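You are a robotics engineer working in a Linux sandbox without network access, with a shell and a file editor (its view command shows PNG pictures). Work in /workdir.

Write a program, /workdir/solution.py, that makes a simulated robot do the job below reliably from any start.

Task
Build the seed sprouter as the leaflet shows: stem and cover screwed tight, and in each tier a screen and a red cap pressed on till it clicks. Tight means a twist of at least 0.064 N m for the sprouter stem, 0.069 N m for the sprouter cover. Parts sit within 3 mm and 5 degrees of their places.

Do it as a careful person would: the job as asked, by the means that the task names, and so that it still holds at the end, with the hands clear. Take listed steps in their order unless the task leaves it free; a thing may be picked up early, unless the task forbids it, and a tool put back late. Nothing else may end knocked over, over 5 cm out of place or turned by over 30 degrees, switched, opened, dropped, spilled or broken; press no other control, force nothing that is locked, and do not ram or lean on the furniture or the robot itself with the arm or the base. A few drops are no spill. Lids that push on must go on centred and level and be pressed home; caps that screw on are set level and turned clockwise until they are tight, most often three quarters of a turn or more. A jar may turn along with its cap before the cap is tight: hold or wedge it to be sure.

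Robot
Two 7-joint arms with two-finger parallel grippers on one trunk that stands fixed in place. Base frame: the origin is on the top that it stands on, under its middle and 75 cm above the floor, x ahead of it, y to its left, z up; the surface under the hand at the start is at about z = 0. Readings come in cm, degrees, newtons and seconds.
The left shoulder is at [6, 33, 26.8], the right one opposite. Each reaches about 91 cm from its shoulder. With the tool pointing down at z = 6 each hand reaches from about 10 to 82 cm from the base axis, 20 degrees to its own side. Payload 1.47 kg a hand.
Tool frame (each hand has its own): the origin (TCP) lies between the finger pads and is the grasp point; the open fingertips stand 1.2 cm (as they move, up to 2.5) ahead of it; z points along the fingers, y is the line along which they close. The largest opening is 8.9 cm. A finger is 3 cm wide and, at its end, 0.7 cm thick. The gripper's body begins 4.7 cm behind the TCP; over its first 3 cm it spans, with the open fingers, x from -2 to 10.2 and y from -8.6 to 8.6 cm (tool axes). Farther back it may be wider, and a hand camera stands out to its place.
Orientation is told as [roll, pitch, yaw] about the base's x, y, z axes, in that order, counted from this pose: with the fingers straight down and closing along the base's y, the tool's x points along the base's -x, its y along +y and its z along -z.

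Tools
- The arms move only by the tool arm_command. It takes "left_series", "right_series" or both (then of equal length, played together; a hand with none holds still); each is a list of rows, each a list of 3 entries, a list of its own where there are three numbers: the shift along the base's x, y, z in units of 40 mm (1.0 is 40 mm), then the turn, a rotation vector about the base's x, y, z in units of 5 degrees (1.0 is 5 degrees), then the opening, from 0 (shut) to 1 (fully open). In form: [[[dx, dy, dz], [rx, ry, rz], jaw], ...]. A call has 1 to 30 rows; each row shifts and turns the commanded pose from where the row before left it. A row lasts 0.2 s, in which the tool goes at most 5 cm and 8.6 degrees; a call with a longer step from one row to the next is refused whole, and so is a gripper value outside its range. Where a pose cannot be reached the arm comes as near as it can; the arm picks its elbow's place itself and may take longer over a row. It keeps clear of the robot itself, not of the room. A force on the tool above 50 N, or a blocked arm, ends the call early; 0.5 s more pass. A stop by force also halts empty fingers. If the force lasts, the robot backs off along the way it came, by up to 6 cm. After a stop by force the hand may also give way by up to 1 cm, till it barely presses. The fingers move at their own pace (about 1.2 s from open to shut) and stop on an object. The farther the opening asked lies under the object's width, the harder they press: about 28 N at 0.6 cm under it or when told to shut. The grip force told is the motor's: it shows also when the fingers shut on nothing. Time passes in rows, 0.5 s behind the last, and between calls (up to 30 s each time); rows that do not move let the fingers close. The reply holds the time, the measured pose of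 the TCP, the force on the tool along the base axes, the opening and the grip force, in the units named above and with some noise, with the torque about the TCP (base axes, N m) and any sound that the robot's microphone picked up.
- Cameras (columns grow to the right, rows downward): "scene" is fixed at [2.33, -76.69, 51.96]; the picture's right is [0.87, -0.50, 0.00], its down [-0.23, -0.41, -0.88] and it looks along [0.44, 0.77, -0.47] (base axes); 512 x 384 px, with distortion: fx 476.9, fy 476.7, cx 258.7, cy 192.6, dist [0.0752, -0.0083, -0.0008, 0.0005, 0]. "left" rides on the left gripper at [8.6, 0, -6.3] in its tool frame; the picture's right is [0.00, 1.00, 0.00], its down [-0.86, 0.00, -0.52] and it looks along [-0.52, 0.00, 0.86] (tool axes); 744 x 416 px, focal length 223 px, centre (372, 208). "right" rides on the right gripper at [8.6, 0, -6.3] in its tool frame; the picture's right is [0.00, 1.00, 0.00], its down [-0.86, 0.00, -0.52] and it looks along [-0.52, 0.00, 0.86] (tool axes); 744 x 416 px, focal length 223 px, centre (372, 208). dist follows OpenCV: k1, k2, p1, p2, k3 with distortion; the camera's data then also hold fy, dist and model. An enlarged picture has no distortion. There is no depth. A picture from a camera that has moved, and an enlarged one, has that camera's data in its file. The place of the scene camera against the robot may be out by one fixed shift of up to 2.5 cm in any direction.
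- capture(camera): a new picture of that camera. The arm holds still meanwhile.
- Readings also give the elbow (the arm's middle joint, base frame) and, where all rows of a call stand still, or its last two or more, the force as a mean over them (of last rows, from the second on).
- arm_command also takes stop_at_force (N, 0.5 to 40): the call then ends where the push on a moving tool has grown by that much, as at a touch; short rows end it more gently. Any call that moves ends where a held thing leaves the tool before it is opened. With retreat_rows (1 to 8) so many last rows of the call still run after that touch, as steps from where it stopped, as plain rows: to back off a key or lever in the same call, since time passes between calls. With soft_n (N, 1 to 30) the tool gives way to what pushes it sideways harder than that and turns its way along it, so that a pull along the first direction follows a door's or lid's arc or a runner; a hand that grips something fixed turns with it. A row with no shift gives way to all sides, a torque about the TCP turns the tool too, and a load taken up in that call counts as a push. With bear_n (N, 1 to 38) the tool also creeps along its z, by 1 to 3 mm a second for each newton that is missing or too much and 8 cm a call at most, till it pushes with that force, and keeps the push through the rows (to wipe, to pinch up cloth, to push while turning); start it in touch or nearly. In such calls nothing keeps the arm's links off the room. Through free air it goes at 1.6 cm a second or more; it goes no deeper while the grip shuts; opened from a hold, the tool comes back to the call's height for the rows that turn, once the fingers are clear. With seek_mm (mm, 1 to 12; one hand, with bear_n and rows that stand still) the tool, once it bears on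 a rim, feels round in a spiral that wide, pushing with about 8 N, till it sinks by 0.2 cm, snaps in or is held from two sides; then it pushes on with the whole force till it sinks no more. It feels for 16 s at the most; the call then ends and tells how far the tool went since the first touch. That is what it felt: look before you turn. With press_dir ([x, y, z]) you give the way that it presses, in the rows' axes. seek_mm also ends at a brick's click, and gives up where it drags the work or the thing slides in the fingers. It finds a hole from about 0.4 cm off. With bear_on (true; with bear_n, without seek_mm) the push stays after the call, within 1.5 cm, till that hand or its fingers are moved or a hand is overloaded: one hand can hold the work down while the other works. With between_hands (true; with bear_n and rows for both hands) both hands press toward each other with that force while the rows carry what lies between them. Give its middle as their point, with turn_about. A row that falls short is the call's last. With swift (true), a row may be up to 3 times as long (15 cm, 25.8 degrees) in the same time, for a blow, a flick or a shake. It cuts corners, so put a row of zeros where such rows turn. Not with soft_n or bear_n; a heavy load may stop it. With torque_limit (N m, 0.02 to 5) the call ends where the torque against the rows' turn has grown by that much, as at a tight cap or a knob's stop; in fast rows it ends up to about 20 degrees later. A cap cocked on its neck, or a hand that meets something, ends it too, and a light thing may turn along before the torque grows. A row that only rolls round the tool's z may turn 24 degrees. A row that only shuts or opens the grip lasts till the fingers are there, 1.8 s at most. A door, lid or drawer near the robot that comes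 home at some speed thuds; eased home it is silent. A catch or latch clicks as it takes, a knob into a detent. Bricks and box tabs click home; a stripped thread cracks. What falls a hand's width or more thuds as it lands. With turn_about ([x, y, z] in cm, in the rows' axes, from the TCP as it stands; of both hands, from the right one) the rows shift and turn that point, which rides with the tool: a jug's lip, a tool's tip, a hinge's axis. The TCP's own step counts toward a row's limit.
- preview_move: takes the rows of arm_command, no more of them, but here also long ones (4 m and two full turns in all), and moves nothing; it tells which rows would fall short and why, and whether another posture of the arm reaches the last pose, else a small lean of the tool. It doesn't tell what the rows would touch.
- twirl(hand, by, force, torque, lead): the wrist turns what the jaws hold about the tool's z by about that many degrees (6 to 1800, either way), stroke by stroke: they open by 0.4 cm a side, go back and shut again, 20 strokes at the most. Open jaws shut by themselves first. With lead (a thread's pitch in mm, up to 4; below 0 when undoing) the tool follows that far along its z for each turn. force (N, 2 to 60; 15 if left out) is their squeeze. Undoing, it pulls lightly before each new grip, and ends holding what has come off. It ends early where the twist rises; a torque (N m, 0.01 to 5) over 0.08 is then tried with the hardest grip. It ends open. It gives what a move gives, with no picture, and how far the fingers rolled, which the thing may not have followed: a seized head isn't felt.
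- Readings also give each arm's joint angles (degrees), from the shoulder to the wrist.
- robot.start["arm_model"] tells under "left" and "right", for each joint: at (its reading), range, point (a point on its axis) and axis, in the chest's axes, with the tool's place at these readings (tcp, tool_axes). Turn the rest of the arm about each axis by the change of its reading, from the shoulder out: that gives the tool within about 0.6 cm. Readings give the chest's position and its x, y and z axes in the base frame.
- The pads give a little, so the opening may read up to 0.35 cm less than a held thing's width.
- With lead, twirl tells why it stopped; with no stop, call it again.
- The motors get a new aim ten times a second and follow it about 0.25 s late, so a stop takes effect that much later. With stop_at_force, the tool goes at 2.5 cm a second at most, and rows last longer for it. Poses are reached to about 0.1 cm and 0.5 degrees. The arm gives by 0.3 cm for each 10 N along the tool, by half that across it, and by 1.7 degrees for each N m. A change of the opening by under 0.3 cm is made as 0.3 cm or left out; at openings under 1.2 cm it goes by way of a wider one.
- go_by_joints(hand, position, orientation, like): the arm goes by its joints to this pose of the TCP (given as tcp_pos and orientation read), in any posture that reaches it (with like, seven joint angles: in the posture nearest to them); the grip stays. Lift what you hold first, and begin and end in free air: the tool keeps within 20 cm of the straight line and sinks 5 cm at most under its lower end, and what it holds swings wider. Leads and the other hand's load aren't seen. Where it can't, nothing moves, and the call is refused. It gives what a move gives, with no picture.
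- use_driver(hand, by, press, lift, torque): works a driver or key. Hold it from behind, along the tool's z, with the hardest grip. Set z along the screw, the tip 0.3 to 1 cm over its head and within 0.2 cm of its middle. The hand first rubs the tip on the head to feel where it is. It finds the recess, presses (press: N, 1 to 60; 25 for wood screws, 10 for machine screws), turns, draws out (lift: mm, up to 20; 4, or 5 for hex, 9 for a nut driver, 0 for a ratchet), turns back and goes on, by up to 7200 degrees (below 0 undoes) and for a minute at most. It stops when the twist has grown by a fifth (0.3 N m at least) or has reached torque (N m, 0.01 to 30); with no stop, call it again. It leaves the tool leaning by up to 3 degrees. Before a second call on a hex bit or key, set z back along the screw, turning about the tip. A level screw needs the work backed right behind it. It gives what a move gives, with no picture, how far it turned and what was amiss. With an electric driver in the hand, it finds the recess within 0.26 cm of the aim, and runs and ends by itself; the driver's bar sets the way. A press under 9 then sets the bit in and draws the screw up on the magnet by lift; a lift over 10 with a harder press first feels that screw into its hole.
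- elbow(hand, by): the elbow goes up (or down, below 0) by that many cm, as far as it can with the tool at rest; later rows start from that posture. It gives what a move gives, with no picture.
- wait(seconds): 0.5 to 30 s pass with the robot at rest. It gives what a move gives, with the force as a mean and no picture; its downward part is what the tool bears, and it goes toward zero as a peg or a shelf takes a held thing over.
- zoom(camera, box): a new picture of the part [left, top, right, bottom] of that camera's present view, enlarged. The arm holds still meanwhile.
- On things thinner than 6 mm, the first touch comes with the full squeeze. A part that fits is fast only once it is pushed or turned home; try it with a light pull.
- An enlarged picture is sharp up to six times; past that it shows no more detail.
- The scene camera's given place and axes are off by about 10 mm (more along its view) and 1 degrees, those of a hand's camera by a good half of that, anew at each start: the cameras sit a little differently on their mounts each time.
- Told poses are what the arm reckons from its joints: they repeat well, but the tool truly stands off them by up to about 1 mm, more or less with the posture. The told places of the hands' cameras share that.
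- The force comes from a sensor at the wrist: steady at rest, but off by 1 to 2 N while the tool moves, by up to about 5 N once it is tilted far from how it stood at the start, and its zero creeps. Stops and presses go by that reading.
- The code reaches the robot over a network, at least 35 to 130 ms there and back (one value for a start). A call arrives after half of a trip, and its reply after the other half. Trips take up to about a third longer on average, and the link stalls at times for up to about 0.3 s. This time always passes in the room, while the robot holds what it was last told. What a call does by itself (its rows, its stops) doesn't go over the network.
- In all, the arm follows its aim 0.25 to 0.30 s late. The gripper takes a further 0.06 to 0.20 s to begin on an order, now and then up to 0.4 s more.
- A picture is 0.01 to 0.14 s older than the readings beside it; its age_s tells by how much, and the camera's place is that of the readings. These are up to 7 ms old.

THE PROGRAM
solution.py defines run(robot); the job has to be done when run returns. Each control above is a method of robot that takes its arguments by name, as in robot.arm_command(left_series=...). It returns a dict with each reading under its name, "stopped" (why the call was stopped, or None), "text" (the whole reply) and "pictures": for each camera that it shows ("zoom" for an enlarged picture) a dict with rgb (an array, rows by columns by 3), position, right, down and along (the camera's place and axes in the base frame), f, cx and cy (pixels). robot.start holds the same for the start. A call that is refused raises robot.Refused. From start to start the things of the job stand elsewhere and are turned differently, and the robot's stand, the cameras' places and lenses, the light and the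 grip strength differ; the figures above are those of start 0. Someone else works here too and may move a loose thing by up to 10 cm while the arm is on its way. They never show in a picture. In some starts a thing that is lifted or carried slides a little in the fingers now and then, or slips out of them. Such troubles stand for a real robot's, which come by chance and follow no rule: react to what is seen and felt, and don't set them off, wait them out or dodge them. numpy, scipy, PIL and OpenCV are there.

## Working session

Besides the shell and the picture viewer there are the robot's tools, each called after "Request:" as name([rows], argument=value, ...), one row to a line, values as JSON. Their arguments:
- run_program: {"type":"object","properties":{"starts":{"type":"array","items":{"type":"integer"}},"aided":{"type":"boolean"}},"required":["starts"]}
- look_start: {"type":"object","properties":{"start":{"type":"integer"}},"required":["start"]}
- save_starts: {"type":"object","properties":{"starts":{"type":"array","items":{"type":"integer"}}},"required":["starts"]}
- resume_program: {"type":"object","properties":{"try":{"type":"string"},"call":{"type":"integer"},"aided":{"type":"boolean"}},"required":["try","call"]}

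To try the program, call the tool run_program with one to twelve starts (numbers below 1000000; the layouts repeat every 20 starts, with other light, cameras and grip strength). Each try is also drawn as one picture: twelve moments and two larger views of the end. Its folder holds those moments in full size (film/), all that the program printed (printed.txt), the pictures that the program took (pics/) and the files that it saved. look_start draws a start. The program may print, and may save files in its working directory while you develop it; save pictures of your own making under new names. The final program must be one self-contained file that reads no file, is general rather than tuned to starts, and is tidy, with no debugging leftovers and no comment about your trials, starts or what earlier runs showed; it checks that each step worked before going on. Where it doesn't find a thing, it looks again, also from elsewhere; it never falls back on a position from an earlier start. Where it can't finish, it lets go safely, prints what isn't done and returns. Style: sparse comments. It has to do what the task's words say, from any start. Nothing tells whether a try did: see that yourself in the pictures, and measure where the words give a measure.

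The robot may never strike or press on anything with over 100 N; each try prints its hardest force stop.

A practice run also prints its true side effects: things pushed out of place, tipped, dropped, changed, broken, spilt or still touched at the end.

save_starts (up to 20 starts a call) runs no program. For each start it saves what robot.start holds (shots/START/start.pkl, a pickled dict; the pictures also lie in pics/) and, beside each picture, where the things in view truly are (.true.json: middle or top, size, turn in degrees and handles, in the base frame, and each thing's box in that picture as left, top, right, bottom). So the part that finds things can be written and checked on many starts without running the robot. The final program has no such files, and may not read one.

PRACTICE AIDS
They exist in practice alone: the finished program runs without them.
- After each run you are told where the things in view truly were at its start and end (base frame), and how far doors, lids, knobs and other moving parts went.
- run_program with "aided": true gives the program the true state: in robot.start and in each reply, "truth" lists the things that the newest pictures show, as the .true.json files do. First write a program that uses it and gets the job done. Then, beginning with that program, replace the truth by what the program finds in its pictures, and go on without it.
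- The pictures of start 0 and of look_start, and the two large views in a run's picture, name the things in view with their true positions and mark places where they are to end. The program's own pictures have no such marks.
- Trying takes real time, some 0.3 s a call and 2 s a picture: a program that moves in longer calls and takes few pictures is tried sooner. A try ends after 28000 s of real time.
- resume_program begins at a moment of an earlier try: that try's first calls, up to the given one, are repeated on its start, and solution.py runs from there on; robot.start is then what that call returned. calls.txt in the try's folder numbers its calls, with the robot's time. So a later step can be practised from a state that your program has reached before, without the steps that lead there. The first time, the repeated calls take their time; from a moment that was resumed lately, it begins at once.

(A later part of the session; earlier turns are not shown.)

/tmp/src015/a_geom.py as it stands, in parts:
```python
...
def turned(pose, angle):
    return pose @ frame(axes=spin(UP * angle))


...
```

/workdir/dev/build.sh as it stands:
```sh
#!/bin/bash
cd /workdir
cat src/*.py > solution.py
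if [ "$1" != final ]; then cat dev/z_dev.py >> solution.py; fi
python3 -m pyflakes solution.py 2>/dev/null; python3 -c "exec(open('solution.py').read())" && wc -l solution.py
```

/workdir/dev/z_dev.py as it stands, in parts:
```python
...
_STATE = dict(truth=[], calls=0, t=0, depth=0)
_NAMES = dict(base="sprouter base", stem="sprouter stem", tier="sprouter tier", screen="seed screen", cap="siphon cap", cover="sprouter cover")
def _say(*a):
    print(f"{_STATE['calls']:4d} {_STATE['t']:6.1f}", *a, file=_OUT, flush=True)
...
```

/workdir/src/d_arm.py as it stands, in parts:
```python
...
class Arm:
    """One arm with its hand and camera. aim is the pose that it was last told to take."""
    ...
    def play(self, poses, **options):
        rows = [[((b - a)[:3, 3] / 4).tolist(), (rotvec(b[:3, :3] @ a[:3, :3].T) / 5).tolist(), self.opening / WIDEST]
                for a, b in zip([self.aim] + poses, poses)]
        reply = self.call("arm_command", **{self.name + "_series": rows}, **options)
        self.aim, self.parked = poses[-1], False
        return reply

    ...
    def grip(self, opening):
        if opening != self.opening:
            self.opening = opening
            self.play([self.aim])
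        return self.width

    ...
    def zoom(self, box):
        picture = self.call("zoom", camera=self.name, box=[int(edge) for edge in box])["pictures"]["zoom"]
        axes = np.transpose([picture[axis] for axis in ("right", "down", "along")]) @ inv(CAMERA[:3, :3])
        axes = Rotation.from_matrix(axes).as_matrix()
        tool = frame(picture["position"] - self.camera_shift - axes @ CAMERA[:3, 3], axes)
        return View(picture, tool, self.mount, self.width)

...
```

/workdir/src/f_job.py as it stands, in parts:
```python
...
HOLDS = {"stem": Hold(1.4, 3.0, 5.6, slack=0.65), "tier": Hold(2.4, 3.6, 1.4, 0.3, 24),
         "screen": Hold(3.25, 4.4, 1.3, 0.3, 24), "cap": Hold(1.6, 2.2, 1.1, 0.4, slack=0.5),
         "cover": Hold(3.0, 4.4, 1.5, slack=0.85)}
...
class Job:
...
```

```bash
cd /workdir && cat src/f_job.py
```

```text
TRIES = 7
SWEEP_SHIFTS = (0, -7, 7)
MARKED, THREADED = ("tier", "screen"), ("stem", "cover")
CALIBRATION_VIEWS = (135, -20, 0), (110, 15, 22), (50, 28, -5), (-15, 22, 14), (-75, -15, 0), (-130, 28, 0)


class Hold:
    """How a part is held: its width, and where its axis passes the fingertips, in height and along the tool's x."""

    def __init__(self, width, opening, tip, offset=0.0, tilt=0.0, slack=0.3):
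        self.width, self.opening, self.tip, self.offset, self.tilt = width, opening, tip, offset, tilt
        self.slack = slack

    def grasp(self, side=0.0):
        """The tool's pose in the part's frame, with the camera toward this side."""
        axes = pointing(side + 180, self.tilt)
        return frame(UP * self.tip - axes @ [self.offset, 0, finger_reach(0)], axes)


HOLDS = {"stem": Hold(1.4, 3.0, 5.6, slack=0.65), "tier": Hold(2.4, 3.6, 1.4, 0.3, 24),
         "screen": Hold(3.25, 4.4, 1.3, 0.3, 24), "cap": Hold(1.6, 2.2, 1.1, 0.4, slack=0.5),
         "cover": Hold(3.0, 4.4, 1.5, slack=0.85)}
ROD_OPENING = 2.7


def rod_grasp(kind, turn=0, offset=0.0, aside=0.0, tilt=0):
    """A grasp from above on a lying rod, turned against its axis, with its middle off the tool's axis."""
    shape, slope = SHAPES[kind], np.sin(np.radians(tilt))
    hold = Hold(0, 0, 0.2 - shape.radius + 1.55 * abs(slope) + offset * slope, offset, tilt)
    return frame(UP * shape.height / 2, spin([0, -90, 0])) @ hold.grasp(180 + turn) @ frame([0, aside, 0])


def grasps(kind, pose):
    """The grasps that lead on to a part's place, and those that only serve to move it to a better spot."""
    hold = HOLDS[kind]
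    if is_lying(pose):
        others = [rod_grasp(kind, turn, offset, aside, tilt)
                  for turn in ((0, 180, 90, -90) if kind == "cap" else (0, 180))
                  for tilt in (0, -15, 15) for aside in (0, -0.3, 0.3) for offset in (0, -1.1, 1.1, -1.6, 1.6)
                  if offset * tilt <= 0 and (turn % 180 == 0 or aside == 0 and abs(offset) < 1.5)]
        return [rod_grasp(kind, offset=hold.tip - SHAPES[kind].height / 2 - 1.7)], others
    around = [hold.grasp(side) for side in range(0, 360, 15)]
    if lean(pose) > 90:
        return [], [frame(UP * SHAPES[kind].height, DOWN) @ grasp for grasp in around]
    return [hold.grasp(side) for side in range(-75, 76, 5)] if kind in MARKED else around, around


def set_down_pose(shape, grasp):
    """How a part held by this grasp is set down: upright, on its side, or so aslant that it falls on its side."""
    if grasp[2, 2] < -0.7:
        return frame()
    if grasp[2, 2] < 0.7:
        return lying(UP * shape.radius, 0, shape)
    return frame(UP * 1.6, pointing(0, 55) @ grasp[:3, :3].T) @ frame(-UP * shape.height / 2)


def opening_for(kind, pose):
    return ROD_OPENING if is_lying(pose) else HOLDS[kind].opening


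def clearance(tool, opening, points):
    return 1.5 * room(tool, opening, points) - 0.3


def first_good(choices, rate):
    """The first choice that rates well, or else the best."""
    ratings = []
    for choice in choices:
        ratings.append(rate(choice))
        if ratings[-1] > 0.7:
            break
    return choices[np.argmax(ratings)]


def measure(views, kind, guess, spread, floor=0.35):
    pose, match = fit(views, SHAPES[kind], guess, spread)
    if match < floor:
        raise Trouble(f"the {kind} is not where it was expected")
    return pose


def with_mark(view, kind, pose, within):
    marked = find_mark(view, kind, pose, within) if kind in MARKED else pose
    if marked is None:
        raise Trouble(f"the {kind}'s spigot or hole does not show")
    return marked


class Job:
    def __init__(self, robot):
        readings = dict(robot.start)
        self.arms = [Arm(robot, name, readings) for name in SIDES]
        self.bench = None
        self.offered = False

    @property
    def fastened(self):
        return any(arm.fastened for arm in self.arms)

    def begin_part(self, offered):
        """offered tells whether the part that is due has been brought to the stack."""
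        self.offered = offered
        for arm in self.arms:
            arm.fastened = False

    def other(self, arm):
        return self.arms[arm is self.arms[0]]

    def go(self, arm, goal):
        self.other(arm).park()
        arm.travel(goal)

    # Looking

    def sweep(self, shift=0.0):
        """Overlapping views of the whole table from both hands."""
        views = []
        for arm in self.arms:
            arm.grip(WIDEST)
            for y in (32, 10):
                axes = pointing(-90 * arm.side, 14)
                self.go(arm, frame([36 + shift, y * arm.side, 40] - axes @ CAMERA[:3, 3], axes))
                views.append((arm, arm.zoom([150, 6, 594, 254])))
        return views

    def calibrate(self, arm, base):
        """Finds how the hand's camera sits on its mount, from views of the base."""
        base, views = frame([base[0, 3], base[1, 3], BOARD_TOP]), []
        for roll, tilt, off in CALIBRATION_VIEWS:
            side = bearing(base[:3, 3] - arm.shoulder) + roll * arm.side
            tools = [arm.viewpoint(apply(base, 2 * UP), side, tilt + more, off) for more in (0, 10, 20)]
            tool = first_good(tools, lambda tool: arm.ease(tool) + 0.5)
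            if arm.ease(tool) > 0:
                self.go(arm, tool)
                views.append(arm.look(base, BASE, 2.5))
        fits = [(view,) + fit([view], BASE, base, freedom((0.9, 0.9, 0.9), (1, 1, 0))) for view in views]
        fits = [(view, pose) for view, pose, match in fits if match > 0.4]
        if len(fits) < 4:
            raise Trouble("the base does not show well enough")
        mount, base, misfit = calibrate(*zip(*fits), BOARD_TOP)
        if misfit > 3:
            raise Trouble("the views of the base do not agree")
        arm.mount = mount
        return base

    def prepare(self):
        for shift in SWEEP_SHIFTS:
            try:
                views = self.sweep(shift)
                board = Board([view for _, view in views])
                bases = [found for _, view in views for found in find_discs(view, board) if found[0] == "base"]
                if not bases:
                    raise Trouble("the base was not found")
                base = max(bases, key=lambda found: found[2])[1]
                for arm in self.arms[::-1]:
                    base = self.calibrate(arm, base)
                self.bench = Bench(board, base)
                return self.take_stock(views)
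            except Trouble as trouble:
                print(f"Looking again: {trouble}.")
        raise Trouble("the base could not be measured")

    def take_stock(self, views):
        for arm, view in views:
            view.mount = arm.mount
        views = [view for _, view in views]
        bench = self.bench
        bench.board = Board(views)
        bench.base, bench.parts = find_parts(views, bench.board, bench.base, bench.stack_shape().height)

    def hover(self, point, shift=0.0, arm=None):
        """Brings a camera over the point, with the hand that gets there most easily. Gives that arm."""
        def rating(way):
            arm, tool = way
            return (min(arm.ease(shifted(tool, tool[:3, 1] * s)) for s in (shift, -shift))
                    + 0.01 * arm.side * point[1] - 0.001 * abs(arm.posture(tool)[2]))

        ways = [(arm, arm.viewpoint(point, side)) for arm in ([arm] if arm else self.arms) for side in range(0, 360, 30)]
        arm, tool = max(ways, key=rating)
        self.go(arm, shifted(tool, tool[:3, 1] * -shift))
        arm.grip(WIDEST)
        return arm

    def sight_cap(self, near, reach):
        """The pose of a cap within reach of this point, from two views. None if there is none."""
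        arm, zone = self.hover(near, 5), Shape([(reach, 0)])
        first = arm.look(frame(near), zone)
        arm.move(shifted(arm.aim, arm.aim[:3, 1] * 10))
        return locate_cap([first, arm.look(frame(near), zone)], near, reach)

    def inspect(self, kind, pose):
        """The pose of a loose part from a closer look."""
        shape = SHAPES[kind]
        if kind == "cap":
            pose = self.sight_cap(middle_of(pose, shape), 2.5)
            if pose is None:
                raise Trouble("the cap is not where it was expected")
            return pose
        view = self.hover(middle_of(pose, shape)).look(pose, shape, 1.5)
        turn = (1, 1, 4) if is_lying(pose) else (2, 2, 0)
        return with_mark(view, kind, measure([view], kind, pose, freedom((0.3, 0.3, 0.2), turn)), 180)

    def sight_stack(self, view):
        """Measures where the stack stands."""
        bench = self.bench
        spread = freedom((0.4, 0.4, 0.25), (0.3, 0.3, 0))
        pose, match = fit([view], bench.stack_shape(), frame(bench.base[:3, 3]), spread)
        if match < 0.25:
            raise Trouble("the base is not where it was expected")
        height = bench.seat("screen")
        bench.base = frame(apply(pose, UP * height) - UP * height)

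    def sight_spigot(self, view):
        bench = self.bench
        tier = turned(bench.place("tier"), bench.facing - TO_ROBOT)
        tier = find_mark(view, "tier", tier, 15)
        if tier is not None:
            bench.facing = bearing(tier[:3, 0])

    def in_hand(self, arm):
        """Measures how the held part sits in the fingers."""
        kind, grasp = arm.load
        guess = arm.pose @ inv(grasp)
        view = arm.look(guess, SHAPES[kind], 0.8)
        pose = measure([view], kind, guess, freedom((0.25, 0.1, 0.25), (1.5, 4, 1.5), view.tool[:3, :3]), 0.3)
        return inv(with_mark(view, kind, pose, 25)) @ view.tool

    # Handling

    def best_grasp(self, kind, pose, points, onward):
        """Rating, arm and grasp of the best way to take a part. A rating of 0 leaves little to spare."""
        place, ways = self.bench.place(kind), [(-np.inf, None, None)]
        for grasp in grasps(kind, pose)[not onward]:
            gap = clearance(pose @ grasp, opening_for(kind, pose), points)
            for arm in self.arms:
                rating = min(gap, arm.ease(pose @ grasp))
                if onward and kind in MARKED:
                    rating = min(rating, arm.ease(place @ grasp), 1.3 - abs(wrap(camera_side(grasp))) / 70)
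                ways.append((rating + 0.002 * arm.side * pose[1, 3] + 0.05 * (not arm.parked), arm, grasp))
        return max(ways, key=lambda way: way[0])

    def choose_grasp(self, kind, pose):
        """The arm and grasp for a part, and whether they lead on to its place."""
        points = self.bench.obstacles(apply(pose, SHAPES[kind].surface())[:, 2].min())
        ways = [self.best_grasp(kind, pose, points, True) + (True,)]
        if ways[0][0] < 0.15:
            ways.append(self.best_grasp(kind, pose, points, False) + (False,))
        rating, arm, grasp, onward = max(ways, key=lambda way: way[0] + 0.1 * way[3])
        if rating < -0.35:
            raise Trouble(f"no way to grasp the {kind} was found")
        return arm, grasp, onward

    def close_on(self, arm, kind):
        opening = arm.opening
        if not -0.4 < arm.grip(0) - HOLDS[kind].width < 0.8:
            arm.release(opening)
            raise Trouble(f"the fingers did not close on the {kind}")

    def pick(self, arm, kind, pose, grasp):
        shape, opening = SHAPES[kind], opening_for(kind, pose)
        hover = 3.0 if is_lying(pose) else shape.height - HOLDS[kind].tip + 1.6
        self.go(arm, pose @ grasp)
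        arm.grip(opening)
        arm.approach(raised(pose @ grasp, hover), 2.0)
        view = arm.look(pose, shape)
        turn = (0, 0, 4) if is_lying(pose) else (1, 1, 0)
        pose = with_mark(view, kind, measure([view], kind, pose, freedom((0.2, 0.2, 0.08), turn)), 10)
        arm.move(raised(pose @ grasp, hover))
        arm.approach(pose @ grasp, 0.3, allowance=0.45)
        self.close_on(arm, kind)
        arm.load = kind, grasp
        arm.move(raised(arm.aim, 3), 0.8)

    def put_down(self, arm):
        """Sets the held part on a free spot of the board and gives its pose."""
        kind, grasp = arm.load
        shape = SHAPES[kind]
        points = self.bench.obstacles(BOARD_TOP)
        spots = sorted(self.bench.free_spots(),
                       key=lambda free: 0.03 * norm(free[0][:2] - arm.aim[:2, 3]) - min(free[1] - shape.radius, 6))
        poses = [shifted(turned(frame(), angle) @ set_down_pose(shape, grasp), spot)
                 for spot, _ in spots[:8] for angle in range(0, 360, 30)]
        pose = first_good(poses, lambda pose: min(arm.ease(pose @ grasp), clearance(pose @ grasp, 4.5, points),
                                                  self.best_grasp(kind, pose, points, True)[0]))
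        self.go(arm, pose @ grasp)
        if not arm.move(raised(pose @ grasp, 1.5), 2.0, BUMP):
            arm.move(raised(pose @ grasp, -0.8), 0.15, 4)
        arm.release(arm.width + 1.2)
        arm.rise()
        return pose

    def hand_over(self, giver):
        """The other hand takes the rod by its upper end, in line with it."""
        taker = self.other(giver)
        kind, given = giver.load
        hold, shape = HOLDS[kind], SHAPES[kind]
        turn = frame(axes=pointing(-90 * giver.side, -45)) @ inv(given)
        taken = max((hold.grasp(side) for side in (0, 180)), key=lambda grasp: -(turn @ grasp)[2, 0])
        points = self.bench.obstacles(0)

        def rating(pose):
            return min(min(arm.ease(pose @ grasp), room(pose @ grasp, 3, points) - 2)
                       for arm, grasp in ((giver, given), (taker, taken)))

        spots = [(x, y, z) for z in (10, 13) for y in (0, -10, 10, -20, 20) for x in range(25, 52, 5)]
        pose = first_good([shifted(turn, spot - apply(turn, UP * hold.tip)) for spot in spots], rating)
        back = pose[:3, 2] * (shape.height - hold.tip + 2.0)
        self.go(giver, pose @ given)
        giver.approach(pose @ given, 2.0)
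        taker.grip(hold.width + 0.8)
        taker.travel(shifted(pose @ taken, back + pose[:3, 2] * 8))
        taker.approach(shifted(pose @ taken, back), 2.0)
        seen = measure([taker.look(pose, shape)], kind, pose, freedom((0.25, 0.25, 0.25), (3, 3, 3)), 0.3)
        shift = apply(seen, UP * (hold.tip + 0.3)) - apply(pose, UP * (hold.tip + 0.3))
        pose = shifted(pose, shift - pose[:3, 2] * (shift @ pose[:3, 2]))
        taker.move(shifted(pose @ taken, back))
        taker.move(shifted(pose @ taken, pose[:3, 2] * -0.9), 0.15, 3)
        taker.move(shifted(taker.aim, pose[:3, 2] * 0.3))
        if abs(taker.grip(0) - hold.width) > 0.3:
            taker.release(hold.opening)
            taker.move(shifted(taker.aim, back))
            raise Trouble(f"the {taker.name} hand missed the {kind}")
        taker.load = kind, hold.grasp()
        giver.release(ROD_OPENING)
        giver.move(shifted(giver.aim, giver.aim[:3, 2] * -6), 1.5)
        giver.move(shifted(giver.aim, [0, 10 * giver.side, 4]))
        return taker

    def fetch(self, kind, pose):
        """Gives the arm that holds the part, ready to set it in place."""
        for _ in range(3):
            arm, grasp, onward = self.choose_grasp(kind, pose)
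            self.pick(arm, kind, pose, grasp)
            if not onward:
                pose = self.inspect(kind, self.put_down(arm))
            elif is_lying(pose):
                return self.hand_over(arm)
            else:
                if kind not in MARKED:
                    arm.load = kind, HOLDS[kind].grasp(self.best_side(arm, kind))
                return arm
        raise Trouble(f"the {kind} could not be brought to a good spot")

    def best_side(self, arm, kind):
        """Where the camera goes, in the part's frame, when a round part is set in place."""
        return 0 if kind == "cap" else bearing(self.bench.base[:3, 3] - arm.shoulder) - TO_ROBOT + 90 * arm.side

    # Building

    def insert(self, arm):
        """Lines the held part up over its place and lowers it until it rests on its seat."""
        bench = self.bench
        kind, grasp = arm.load
        if kind in ("stem", "cap"):
            hover, beyond = 3.5, 0
        else:
            hover, beyond = STEM_TOP + 1.5 - bench.seat(kind), 8.6 if kind == "cover" else 10
        sighting = raised(bench.place(kind) @ grasp, hover)
        sighting = shifted(sighting, -beyond * heading(camera_side(sighting)))
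        self.go(arm, sighting)
        for _ in range(3):
            arm.approach(sighting, 2.0)
            view = arm.look(bench.base, bench.stack_shape())
            self.sight_stack(view)
            if kind in ("screen", "cap"):
                self.sight_spigot(view)
            place = bench.place(kind)
            if beyond:
                arm.approach(raised(place @ grasp, hover), 2.0)
            goal = place @ self.in_hand(arm)
            if room(goal, HOLDS[kind].opening, bench.obstacles(place[2, 3])) < -0.1:
                raise Trouble(f"the {kind} has slid too far in the fingers")
            arm.move(raised(goal, hover))
            for force in (6, 11, None, None):
                if force:
                    arm.move(raised(goal, -0.9), 0.25 if kind in MARKED else 0.15, force)
                else:
                    arm.seek()
                height = arm.pose[2, 3] - goal[2, 3]
                if height < HOLDS[kind].slack:
                    return
            arm.move(raised(arm.aim, hover - height), 1.0)
        raise Trouble(f"the {kind} does not go into its place")

    def take_hold(self, kind, pose):
        """Grips a part that is already on the stack."""
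        grasps = {arm: HOLDS[kind].grasp(self.best_side(arm, kind)) for arm in self.arms}
        arm = max(self.arms, key=lambda arm: arm.ease(pose @ grasps[arm]) + 0.5 * (not arm.parked))
        self.go(arm, pose @ grasps[arm])
        arm.grip(HOLDS[kind].opening)
        arm.approach(raised(pose @ grasps[arm], 3), 2.0)
        arm.approach(pose @ grasps[arm], 0.3)
        self.close_on(arm, kind)
        return arm

    def click_cap(self, arm):
        """Presses the held cap, then with the shut fingertips and ever harder, till it clicks."""
        hold = HOLDS["cap"]
        if not self.fastened:
            arm.press(20)
        arm.grip(hold.opening)
        if not self.fastened:
            arm.move(raised(arm.aim, CAP.height - hold.tip + 0.9), 0.5)
            arm.grip(0)
            arm.move(raised(arm.aim, -1.5), 0.15, 5)
        for force in (32, 55):
            if not self.fastened:
                arm.press(force)

    def screw_tight(self, arm, kind):
        for _ in range(4):
            if not self.fastened and arm.twirl():
                arm.grip(HOLDS[kind].opening)
                arm.roll_to(80)
                self.close_on(arm, kind)
                for _ in range(3):
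                    if not self.fastened:
                        arm.tighten()

    def install(self, kind, found):
        """Brings a part home, from the table or from where it was found on the stack. Gives the arm used."""
        bench, place = self.bench, self.bench.place(kind)
        if found is not None and kind not in MARKED and lean(found) < 15 and apart(found, place) < 0.9:
            arm = self.take_hold(kind, frame(found[:3, 3], place[:3, :3]))
            if kind == "cap":
                bench.facing = TO_ROBOT
                arm.move(shifted(arm.aim, (bench.place(kind) - found)[:3, 3] * [1, 1, 0]), 0.1)
        else:
            arm = self.fetch(kind, self.inspect(kind, bench.take(kind)) if found is None else found)
            self.begin_part(offered=True)
            self.insert(arm)
            arm.load = None
        if kind == "cap":
            self.click_cap(arm)
        else:
            if kind in THREADED:
                self.screw_tight(arm, kind)
            arm.grip(HOLDS[kind].opening)
        arm.move(raised(arm.aim, 3), 0.8)
        return arm

    def on_stack(self, kind, arm=None):
        """The pose of the part that is due next, if it is on the stack at all."""
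        bench, shape = self.bench, SHAPES[kind]
        arm = self.hover(middle_of(bench.place(kind), shape), arm=arm)
        if kind != "cover":
            self.sight_stack(arm.look(bench.base, bench.stack_shape()))
        place = bench.place(kind)
        view = arm.look(place, shape, 1.5)
        guesses = [raised(place, z) for z in ((0, 1.3) if kind == "screen" else (0,))]
        pose, match = best_fit([view], shape, guesses, freedom((0.2, 0.2, 0.3), (1, 1, 0)))
        if match > (0.25 if kind == "tier" else 0.6) and pose[2, 3] > place[2, 3] - 0.6:
            return find_mark(view, kind, pose, floor=0.2 if kind == "tier" else 0.05) if kind in MARKED else pose
        return self.sight_cap(apply(bench.place("screen"), UP * 1.1), 5.0) if kind == "cap" else None

    def is_home(self, kind, pose):
        if pose is None or kind not in MARKED and not self.fastened:
            return False
        way = {"tier": pose[:3, 0], "cap": (pose - self.bench.base)[:3, 3]}.get(kind, heading(TO_ROBOT))
        return (difference(pose, self.bench.place(kind))[0] < 0.6 and lean(pose) < 4
                and abs(wrap(bearing(way) - TO_ROBOT)) < 3)

    def clear_hands(self):
        for arm in sorted(self.arms, key=lambda arm: arm.load is not None):
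            if not arm.load and arm.width > arm.opening + 0.5:
                arm.grip(arm.width + 1.2)
            arm.rise()
        for arm in self.arms:
            if arm.load and arm.width > 0.7:
                self.put_down(arm)
            arm.load = None

    def add(self, kind):
        bench, found, setbacks = self.bench, None, 0
        self.begin_part(offered=False)
        for attempt in range(TRIES):
            try:
                if attempt and found is None:
                    self.clear_hands()
                    self.take_stock(self.sweep(SWEEP_SHIFTS[setbacks % 3]))
                    setbacks += 1
                    if self.offered or len(bench.parts[kind]) < bench.wanted(kind):
                        found = self.on_stack(kind)
                if not self.is_home(kind, found):
                    found = self.on_stack(kind, self.install(kind, found))
                if self.is_home(kind, found):
                    if kind == "tier":
                        bench.facing = bearing(found[:3, 0])
                    return bench.stack.append(kind)
                print(f"The {kind} is not home yet.")
            except Trouble as trouble:
                print(f"Looking again: {trouble}.")
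                found = None
        raise Trouble(f"the {kind} could not be fitted")

    def leave(self):
        for step in [self.clear_hands] + [arm.park for arm in self.arms]:
            try:
                step()
            except Trouble as trouble:
                print(f"While leaving: {trouble}.")


def run(robot):
    job = Job(robot)
    try:
        job.prepare()
        for kind in SEQUENCE:
            job.add(kind)
        print("The sprouter is built.")
    except Trouble as trouble:
        done = len(job.bench.stack) if job.bench else 0
        print(f"Stopped: {trouble}. Not fitted: {', '.join(SEQUENCE[done:])}.")
    job.leave()
```

```bash
cd /workdir && cat dev/z_dev.py; ls runs
```

```text
# ---- development hooks ----
import pickle as _pk, time as _tm, re as _re, traceback as _tb
np.set_printoptions(precision=2, suppress=True, linewidth=200)
_LOG = dict(views=[], fits=[], events=[])
_OUT = open("dev.txt", "w")
_STATE = dict(truth=[], calls=0, t=0, depth=0)
_NAMES = dict(base="sprouter base", stem="sprouter stem", tier="sprouter tier", screen="seed screen", cap="siphon cap", cover="sprouter cover")
def _say(*a):
    print(f"{_STATE['calls']:4d} {_STATE['t']:6.1f}", *a, file=_OUT, flush=True)
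_call = Arm.call
def _dcall(self, control, **k):
    _STATE['calls'] += 1
    try:
        r = _call(self, control, **k)
    except Trouble as t:
        _say("REFUSED", control, t); raise
    _STATE['t'] = r.get('time', _STATE['t'])
    if r.get('truth') is not None and control == "zoom": _STATE['truth'] = r['truth']
    if control != "zoom":
        extra = [l for l in r['text'].split('\n') if l and not l.startswith(('left_', 'right_', 'chest', 'time', 'left joints', 'right joints'))]
        opts = {a: b for a, b in k.items() if a in ('stop_at_force', 'bear_n', 'seek_mm', 'by', 'torque', 'torque_limit')}
        n = len(k.get(self.name + '_series', []))
        _say(" ", self.name[0], control[:5], n, opts or '', self.reading('tcp_pos'), self.reading('orientation'), 'F', self.reading('contact_force'), 'w', self.width, *(['T', self.reading('torque')] if control == 'twirl' or 'torque_limit' in k else []),
             *(['q', self.reading('joint angles').round()] if control == 'go_by_joints' else []), *(['>>', _re.sub(r'stopped in row (\d+) .\w+ hand.: the force on the tool changed by as much.*?tool got', r'TOUCH\1', ' | '.join(extra))] if extra else []))
    return r
Arm.call = _dcall
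_zoom = Arm.zoom
def _dzoom(self, box):
    v = _zoom(self, box)
    v.n = len(_LOG['views'])
    _LOG['views'].append(dict(jpg=cv2.imencode('.png', v.rgb.astype(np.uint8))[1], f=v.f, c=v.centre + .5, tool=v.tool, mount=v.mount, w=v.opening, arm=self.name,
                              truth=_STATE['truth'], call=_STATE['calls'], who=[f.name for f in _tb.extract_stack()[-7:-1] if not f.name.startswith('_')]))
    v.truth = _STATE['truth']
    return v
Arm.zoom = _dzoom
_fit = fit
def _kind(shape):
    return next((k for k, s in SHAPES.items() if s is shape), 'stack')
def _err(kind, pose, truth):
    k = 'base' if kind == 'stack' else kind
    c = middle_of(pose, SHAPES[k]) if k != 'base' else apply(pose, UP * 2.1)
    ts = [t for t in truth or [] if t['name'] == _NAMES[k]]
    if not ts: return ''
    t = min(ts, key=lambda t: norm(c - t['centre']))
    return f"err {c - t['centre']} true {t['centre']} yaw {t['yaw']} tilt {t['tilt']}"
def fit(views, shape, guess, spread):
    pose, match = _fit(views, shape, guess, spread)
    who = [f.name for f in _tb.extract_stack()[:-1]]
    if not any(w in who for w in ('find_parts', 'find_discs', 'locate_cap')):
        kind = _kind(shape)
        _LOG['fits'].append(dict(views=[v.n for v in views], kind=kind, shape=(shape.circles, shape.walls, shape.rings), guess=guess, spread=spread, pose=pose, match=match, who=who[-6:]))
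        w = [x for x in who if not x.startswith('_') and x not in ('measure', '<genexpr>', '<listcomp>', 'best_fit')][-1]
        _say('FIT', len(_LOG['fits']) - 1, w, kind, 'v', [v.n for v in views], f'm {match:.2f}', 'd', (pose - guess)[:3, 3], f'turn {difference(pose, guess)[1]:.1f}', _err(kind, pose, views[-1].truth))
    return pose, match
def _trace(owner, name, show=None):
    f = getattr(owner, name) if owner else globals()[name]
    def _w(*a, **k):
        if owner: _say('==', name, *[getattr(x, 'name', x) for x in a[1:] if isinstance(x, (str, Arm))])
        try:
            r = f(*a, **k)
        except Trouble as t:
            if not getattr(t, 'said', 0): _say('TROUBLE', name, t); t.said = 1
            raise
        if show: _say('  ->', name, show(r, a))
        return r
    if owner: setattr(owner, name, _w)
    else: globals()[name] = _w
for _n in ('add', 'pick', 'put_down', 'hand_over', 'insert', 'clear_hands', 'click_cap', 'take_hold', 'screw_tight', 'leave', 'take_stock', 'on_stack'):
    if hasattr(Job, _n): _trace(Job, _n)
_trace(None, 'calibrate', lambda r, a: f'n {len(a[0])} mount {(inv(CAMERA) @ r[0])[:3, 3]} base {r[1][:3, 3]} misfit {r[2]:.2f}')
_trace(None, 'find_mark', lambda r, a: None if r is None else f'{a[1]} v {a[0].n} dir {bearing(r[:3, 0]) % 360:.1f}')
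_trace(None, 'locate_cap', lambda r, a: None if r is None else f'v {[v.n for v in a[0]]} lean {lean(r):.0f} dir {bearing(r[:3, 2]):.1f} ' + _err('cap', r, a[0][-1].truth))
_trace(None, 'find_parts', lambda r, a: (r[0][:3, 3], {k: [middle_of(p, SHAPES[k])[:2].round(1).tolist() for p in v] for k, v in r[1].items()}))
_leave = Job.leave
def _dleave(self):
    _leave(self)
    if self.bench and _STATE['truth']: self.take_stock(self.sweep()); _leave(self)
Job.leave = _dleave
_run = run
def run(robot):
    t0 = _tm.process_time()
    try:
        _run(robot)
    except Exception:
        _say('EXC', _tb.format_exc()); print(_tb.format_exc()[-300:])
    finally:
        print('calls', _STATE['calls'], 'pics', len(_LOG['views']), 'cpu', round(_tm.process_time() - t0), 't', _STATE['t'])
        _pk.dump(_LOG, open('log.pkl', 'wb'))
002_start0
003_start0
004_start0
005_start0
006_start0
007_start0
008_start0
009_start0
010_start0
010_start11
010_start12
010_start13
010_start16
010_start17
010_start2
010_start4
010_start6
010_start7
010_start8
010_start9
011_start0
012_start0
013_start0
014_start0
015_start0
015_start1
015_start10
015_start14
015_start15
015_start16
015_start18
015_start2
015_start24
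015_start3
015_start5
015_start9
016_start0
017_start0
```

```bash
cd /workdir && python3 - <<'E'
p='dev/z_dev.py'
s=open(p).read()
s=s.replace("_leave = Job.leave\n", '''_screw = Job.screw_tight
def _yaws(arm, kind, tag):
    v = arm.zoom([0, 0, 744, 416])
    _say('YAWS', tag, [(t['name'].split()[-1], t['yaw'], t['centre'][2]) for t in v.truth or [] if t['name'] in (_NAMES[kind], _NAMES['base'], _NAMES['tier'])])
_tighten = Arm.tighten
def _dtighten(self):
    if _STATE['truth']: _yaws(self, _STATE['kind'], 'before tighten')
    _tighten(self)
    if _STATE['truth']: _yaws(self, _STATE['kind'], 'after tighten')
Arm.tighten = _dtighten
CHECK_TWIST = True
def _dscrew(self, arm, kind):
    _STATE['kind'] = kind
    _screw(self, arm, kind)
    if CHECK_TWIST and _STATE['truth']:
        arm.grip(HOLDS[kind].opening)
        _yaws(arm, kind, 'open')
        arm.grip(0)
        arm.play([turned(arm.aim, 1 * max(row - 3, 0)) for row in range(30)], torque_limit=0.07)
        arm.aim = arm.pose
        _yaws(arm, kind, 'after check')
Job.screw_tight = _dscrew
_leave = Job.leave
''')
open(p,'w').write(s)
E
dev/build.sh
```

```text
1524 solution.py
```

Request:
run_program(starts=[24,9,16,2], aided=true)

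```text
start 24: the program ran to its end; ended at 710 s after 302 calls; force stops 7, the hardest at 54 N; side effects: none; picture: runs/018_start24/film.png
truly, at the start (base frame, cm): sprouter tier middle [43.5, 16.7, 2.4], turned -80.0 degrees; seed screen middle [42.5, -15.0, 2.0], turned -90.0 degrees; sprouter tier middle [42.3, 33.6, 2.4], turned -148.0 degrees; seed screen middle [42.9, -27.4, 2.0], turned -105.0 degrees; sprouter tier middle [28.0, 30.0, 2.4], turned -90.0 degrees; seed screen middle [21.9, -28.1, 2.0], turned 70.0 degrees; sprouter stem middle [44.5, 0.0, 6.0], turned -90.0 degrees; siphon cap middle [15.0, 3.3, 0.8], turned -48.0 degrees; siphon cap middle [15.0, -17.7, 0.8], turned 7.0 degrees; siphon cap middle [30.3, -19.6, 1.7], turned 146.0 degrees; sprouter cover middle [27.5, 15.5, 2.5], turned -90.0 degrees; sprouter leaflet middle [63.8, -4.0, 13.3], turned -90.0 degrees; sprouter work board middle [35.0, 0.0, 1.1], turned -90.0 degrees; sprouter base middle [30.0, 0.0, 3.0], turned -90.0 degrees; orange t-shirt middle [68.6, 29.3, 3.2], its own corners (two of the hem, then the upper outer ends) [[69.9, 21.1, 0.2], [68.2, 27.9, 0.2], [78.9, 34.0, 0.1], [61.1, 23.6, 0.1]], the middle of its top edge [71.1, 37.0, 0.6], 19% lying open
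truly, at the end (base frame, cm): sprouter tier middle [30.0, 0.4, 5.4], turned -90.0 degrees; seed screen middle [30.0, 0.5, 5.3], turned -90.0 degrees; sprouter tier middle [42.3, 33.7, 2.4], turned -148.0 degrees; seed screen middle [42.9, -27.3, 2.0], turned -105.0 degrees; sprouter tier middle [28.0, 30.1, 2.4], turned -90.0 degrees; seed screen middle [21.9, -28.0, 2.0], turned 70.0 degrees; sprouter stem middle [29.9, 0.4, 9.0], turned -128.0 degrees; siphon cap middle [26.4, 0.4, 5.7], turned 72.0 degrees; siphon cap middle [15.0, -17.7, 0.8], turned 7.0 degrees; siphon cap middle [30.2, -19.5, 1.7], turned 174.0 degrees; sprouter cover middle [27.5, 15.6, 2.5], turned -90.0 degrees
The cap is not home yet.
The cap is not home yet.
The cap is not home yet.
The cap is not home yet.
The cap is not home yet.
The cap is not home yet.
The cap is not home yet.
Stopped: the cap could not be fitted. Not fitted: cap, tier, screen, cap, tier, screen, cap, cover.
calls 302 pics 62 cpu 29 t 709.9

start 9: the program ran to its end; ended at 1202 s after 444 calls; force stops 1, the hardest at 53 N; side effects: none; picture: runs/018_start9/film.png
truly, at the start (base frame, cm): sprouter tier middle [46.9, 16.9, 2.4], turned 25.0 degrees; seed screen middle [45.5, -15.7, 2.0], turned -78.0 degrees; sprouter tier middle [53.4, 33.0, 2.4], turned -167.0 degrees; seed screen middle [47.5, -28.5, 2.0], turned -90.0 degrees; sprouter tier middle [23.8, 32.4, 2.2], turned 12.0 degrees; seed screen middle [32.9, -30.6, 2.0], turned 22.0 degrees; sprouter stem middle [49.5, 0.0, 6.0], turned -90.0 degrees; siphon cap middle [21.3, 3.9, 0.8], turned 81.0 degrees; siphon cap middle [19.7, -1.5, 0.8], turned -20.0 degrees; siphon cap middle [54.7, -3.5, 1.7], turned -170.0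 degrees; sprouter cover middle [24.3, 15.0, 2.4], turned 108.0 degrees; sprouter base middle [35.0, 0.0, 3.0], turned -90.0 degrees; sprouter work board middle [40.0, 0.0, 1.1], turned -90.0 degrees; sprouter leaflet middle [68.8, -4.1, 13.3], turned -92.0 degrees
truly, at the end (base frame, cm): sprouter tier middle [35.0, 0.2, 5.4], turned -144.0 degrees; seed screen middle [34.9, 0.1, 5.3], turned -143.0 degrees; sprouter tier middle [35.0, 0.1, 11.4], turned -141.0 degrees; seed screen middle [35.0, 0.0, 11.3], turned -141.0 degrees; sprouter tier middle [35.0, 0.2, 8.4], turned -142.0 degrees; seed screen middle [35.1, 0.1, 8.3], turned -142.0 degrees; sprouter stem middle [35.0, 0.2, 9.0], turned -107.0 degrees; siphon cap middle [32.9, 3.1, 5.5], turned -52.0 degrees; siphon cap middle [32.8, 3.0, 8.5], turned -26.0 degrees; siphon cap middle [32.7, 2.9, 11.5], turned -43.0 degrees; sprouter cover middle [35.0, 0.2, 14.5], turned 82.0 degrees
The sprouter is built.
calls 444 pics 101 cpu 43 t 1202.2

start 16: the program ran to its end; ended at 1335 s after 504 calls; force stops 1, the hardest at 50 N; side effects: none; picture: runs/018_start16/film.png
truly, at the start (base frame, cm): sprouter tier middle [44.3, 17.9, 2.4], turned 88.0 degrees; seed screen middle [47.5, -15.0, 2.0], turned -90.0 degrees; sprouter tier middle [55.3, 34.4, 2.4], turned -63.0 degrees; seed screen middle [50.9, -26.8, 2.0], turned 82.0 degrees; sprouter tier middle [28.9, 32.5, 2.4], turned 8.0 degrees; seed screen middle [16.8, -23.2, 1.1], turned -179.0 degrees; sprouter stem middle [49.5, 0.0, 6.0], turned -90.0 degrees; siphon cap middle [21.6, -12.1, 0.8], turned -65.0 degrees; siphon cap middle [31.0, -24.9, 1.7], turned 176.0 degrees; siphon cap middle [46.3, -1.4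, 1.7], turned 133.0 degrees; sprouter cover middle [29.5, 14.1, 2.5], turned -90.0 degrees; sprouter base middle [35.0, 0.0, 3.0], turned -90.0 degrees; sprouter work board middle [40.0, 0.0, 1.1], turned -90.0 degrees; sprouter leaflet middle [67.5, -4.0, 13.3], turned -90.0 degrees
truly, at the end (base frame, cm): sprouter tier middle [34.8, 0.0, 5.4], turned -140.0 degrees; seed screen middle [34.9, 0.0, 5.3], turned -136.0 degrees; sprouter tier middle [34.9, 0.0, 11.4], turned -137.0 degrees; seed screen middle [35.0, 0.0, 11.3], turned -138.0 degrees; sprouter tier middle [34.9, 0.0, 8.4], turned -139.0 degrees; seed screen middle [34.9, -0.1, 8.3], turned -139.0 degrees; sprouter stem middle [34.9, 0.0, 9.0], turned -107.0 degrees; siphon cap middle [32.5, 2.7, 8.5], turned -39.0 degrees; siphon cap middle [32.5, 2.7, 11.5], turned -25.0 degrees; siphon cap middle [32.5, 2.7, 5.5], turned -62.0 degrees; sprouter cover middle [34.9, 0.0, 14.5], turned -108.0 degrees
Looking again: the screen is not where it was expected.
Looking again: stopped in row 8 (left hand): the force on the tool passed its limit at 50 N (the readings are from after the stop); the commanded pose is now the measured one.
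The sprouter is built.
calls 504 pics 119 cpu 63 t 1334.9

start 2: the program ran to its end; ended at 1280 s after 508 calls; force stops 1, the hardest at 54 N; side effects: none; picture: runs/018_start2/film.png
truly, at the start (base frame, cm): sprouter tier middle [41.5, 15.5, 2.4], turned -139.0 degrees; seed screen middle [45.6, -16.0, 2.0], turned -108.0 degrees; sprouter tier middle [47.0, 32.3, 2.4], turned 93.0 degrees; seed screen middle [47.5, -28.5, 2.0], turned -90.0 degrees; sprouter tier middle [33.0, 30.0, 2.4], turned -90.0 degrees; seed screen middle [25.3, -17.4, 2.0], turned 52.0 degrees; sprouter stem middle [49.5, 0.0, 6.0], turned -90.0 degrees; siphon cap middle [23.2, -29.9, 0.8], turned 164.0 degrees; siphon cap middle [23.6, 1.7, 0.8], turned 50.0 degrees; siphon cap middle [50.8, -6.8, 1.7], turned -153.0 degrees; sprouter cover middle [22.1, 15.6, 2.2], turned -88.0 degrees; sprouter leaflet middle [67.5, -4.0, 13.3], turned -90.0 degrees; sprouter base middle [35.0, 0.0, 3.0], turned -90.0 degrees; sprouter work board middle [40.0, 0.0, 1.1], turned -90.0 degrees
truly, at the end (base frame, cm): sprouter tier middle [35.0, 0.0, 5.4], turned -105.0 degrees; seed screen middle [35.1, -0.1, 5.3], turned -105.0 degrees; sprouter tier middle [35.0, 0.0, 11.4], turned -102.0 degrees; seed screen middle [35.0, -0.2, 11.3], turned -102.0 degrees; sprouter tier middle [34.9, 0.0, 8.4], turned -103.0 degrees; seed screen middle [35.0, -0.1, 8.3], turned -102.0 degrees; sprouter stem middle [35.0, 0.0, 9.0], turned -69.0 degrees; siphon cap middle [31.5, 0.7, 11.5], turned -35.0 degrees; siphon cap middle [31.5, 0.9, 5.5], turned -42.0 degrees; siphon cap middle [31.4, 0.8, 8.5], turned -76.0 degrees; sprouter cover middle [35.0, 0.0, 14.5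], turned -112.0 degrees
Looking again: the screen is not where it was expected.
Looking again: stopped in row 5 (right hand): the held thing left the tool; the commanded pose is now the measured one.
The sprouter is built.
calls 508 pics 118 cpu 60 t 1280.1
```

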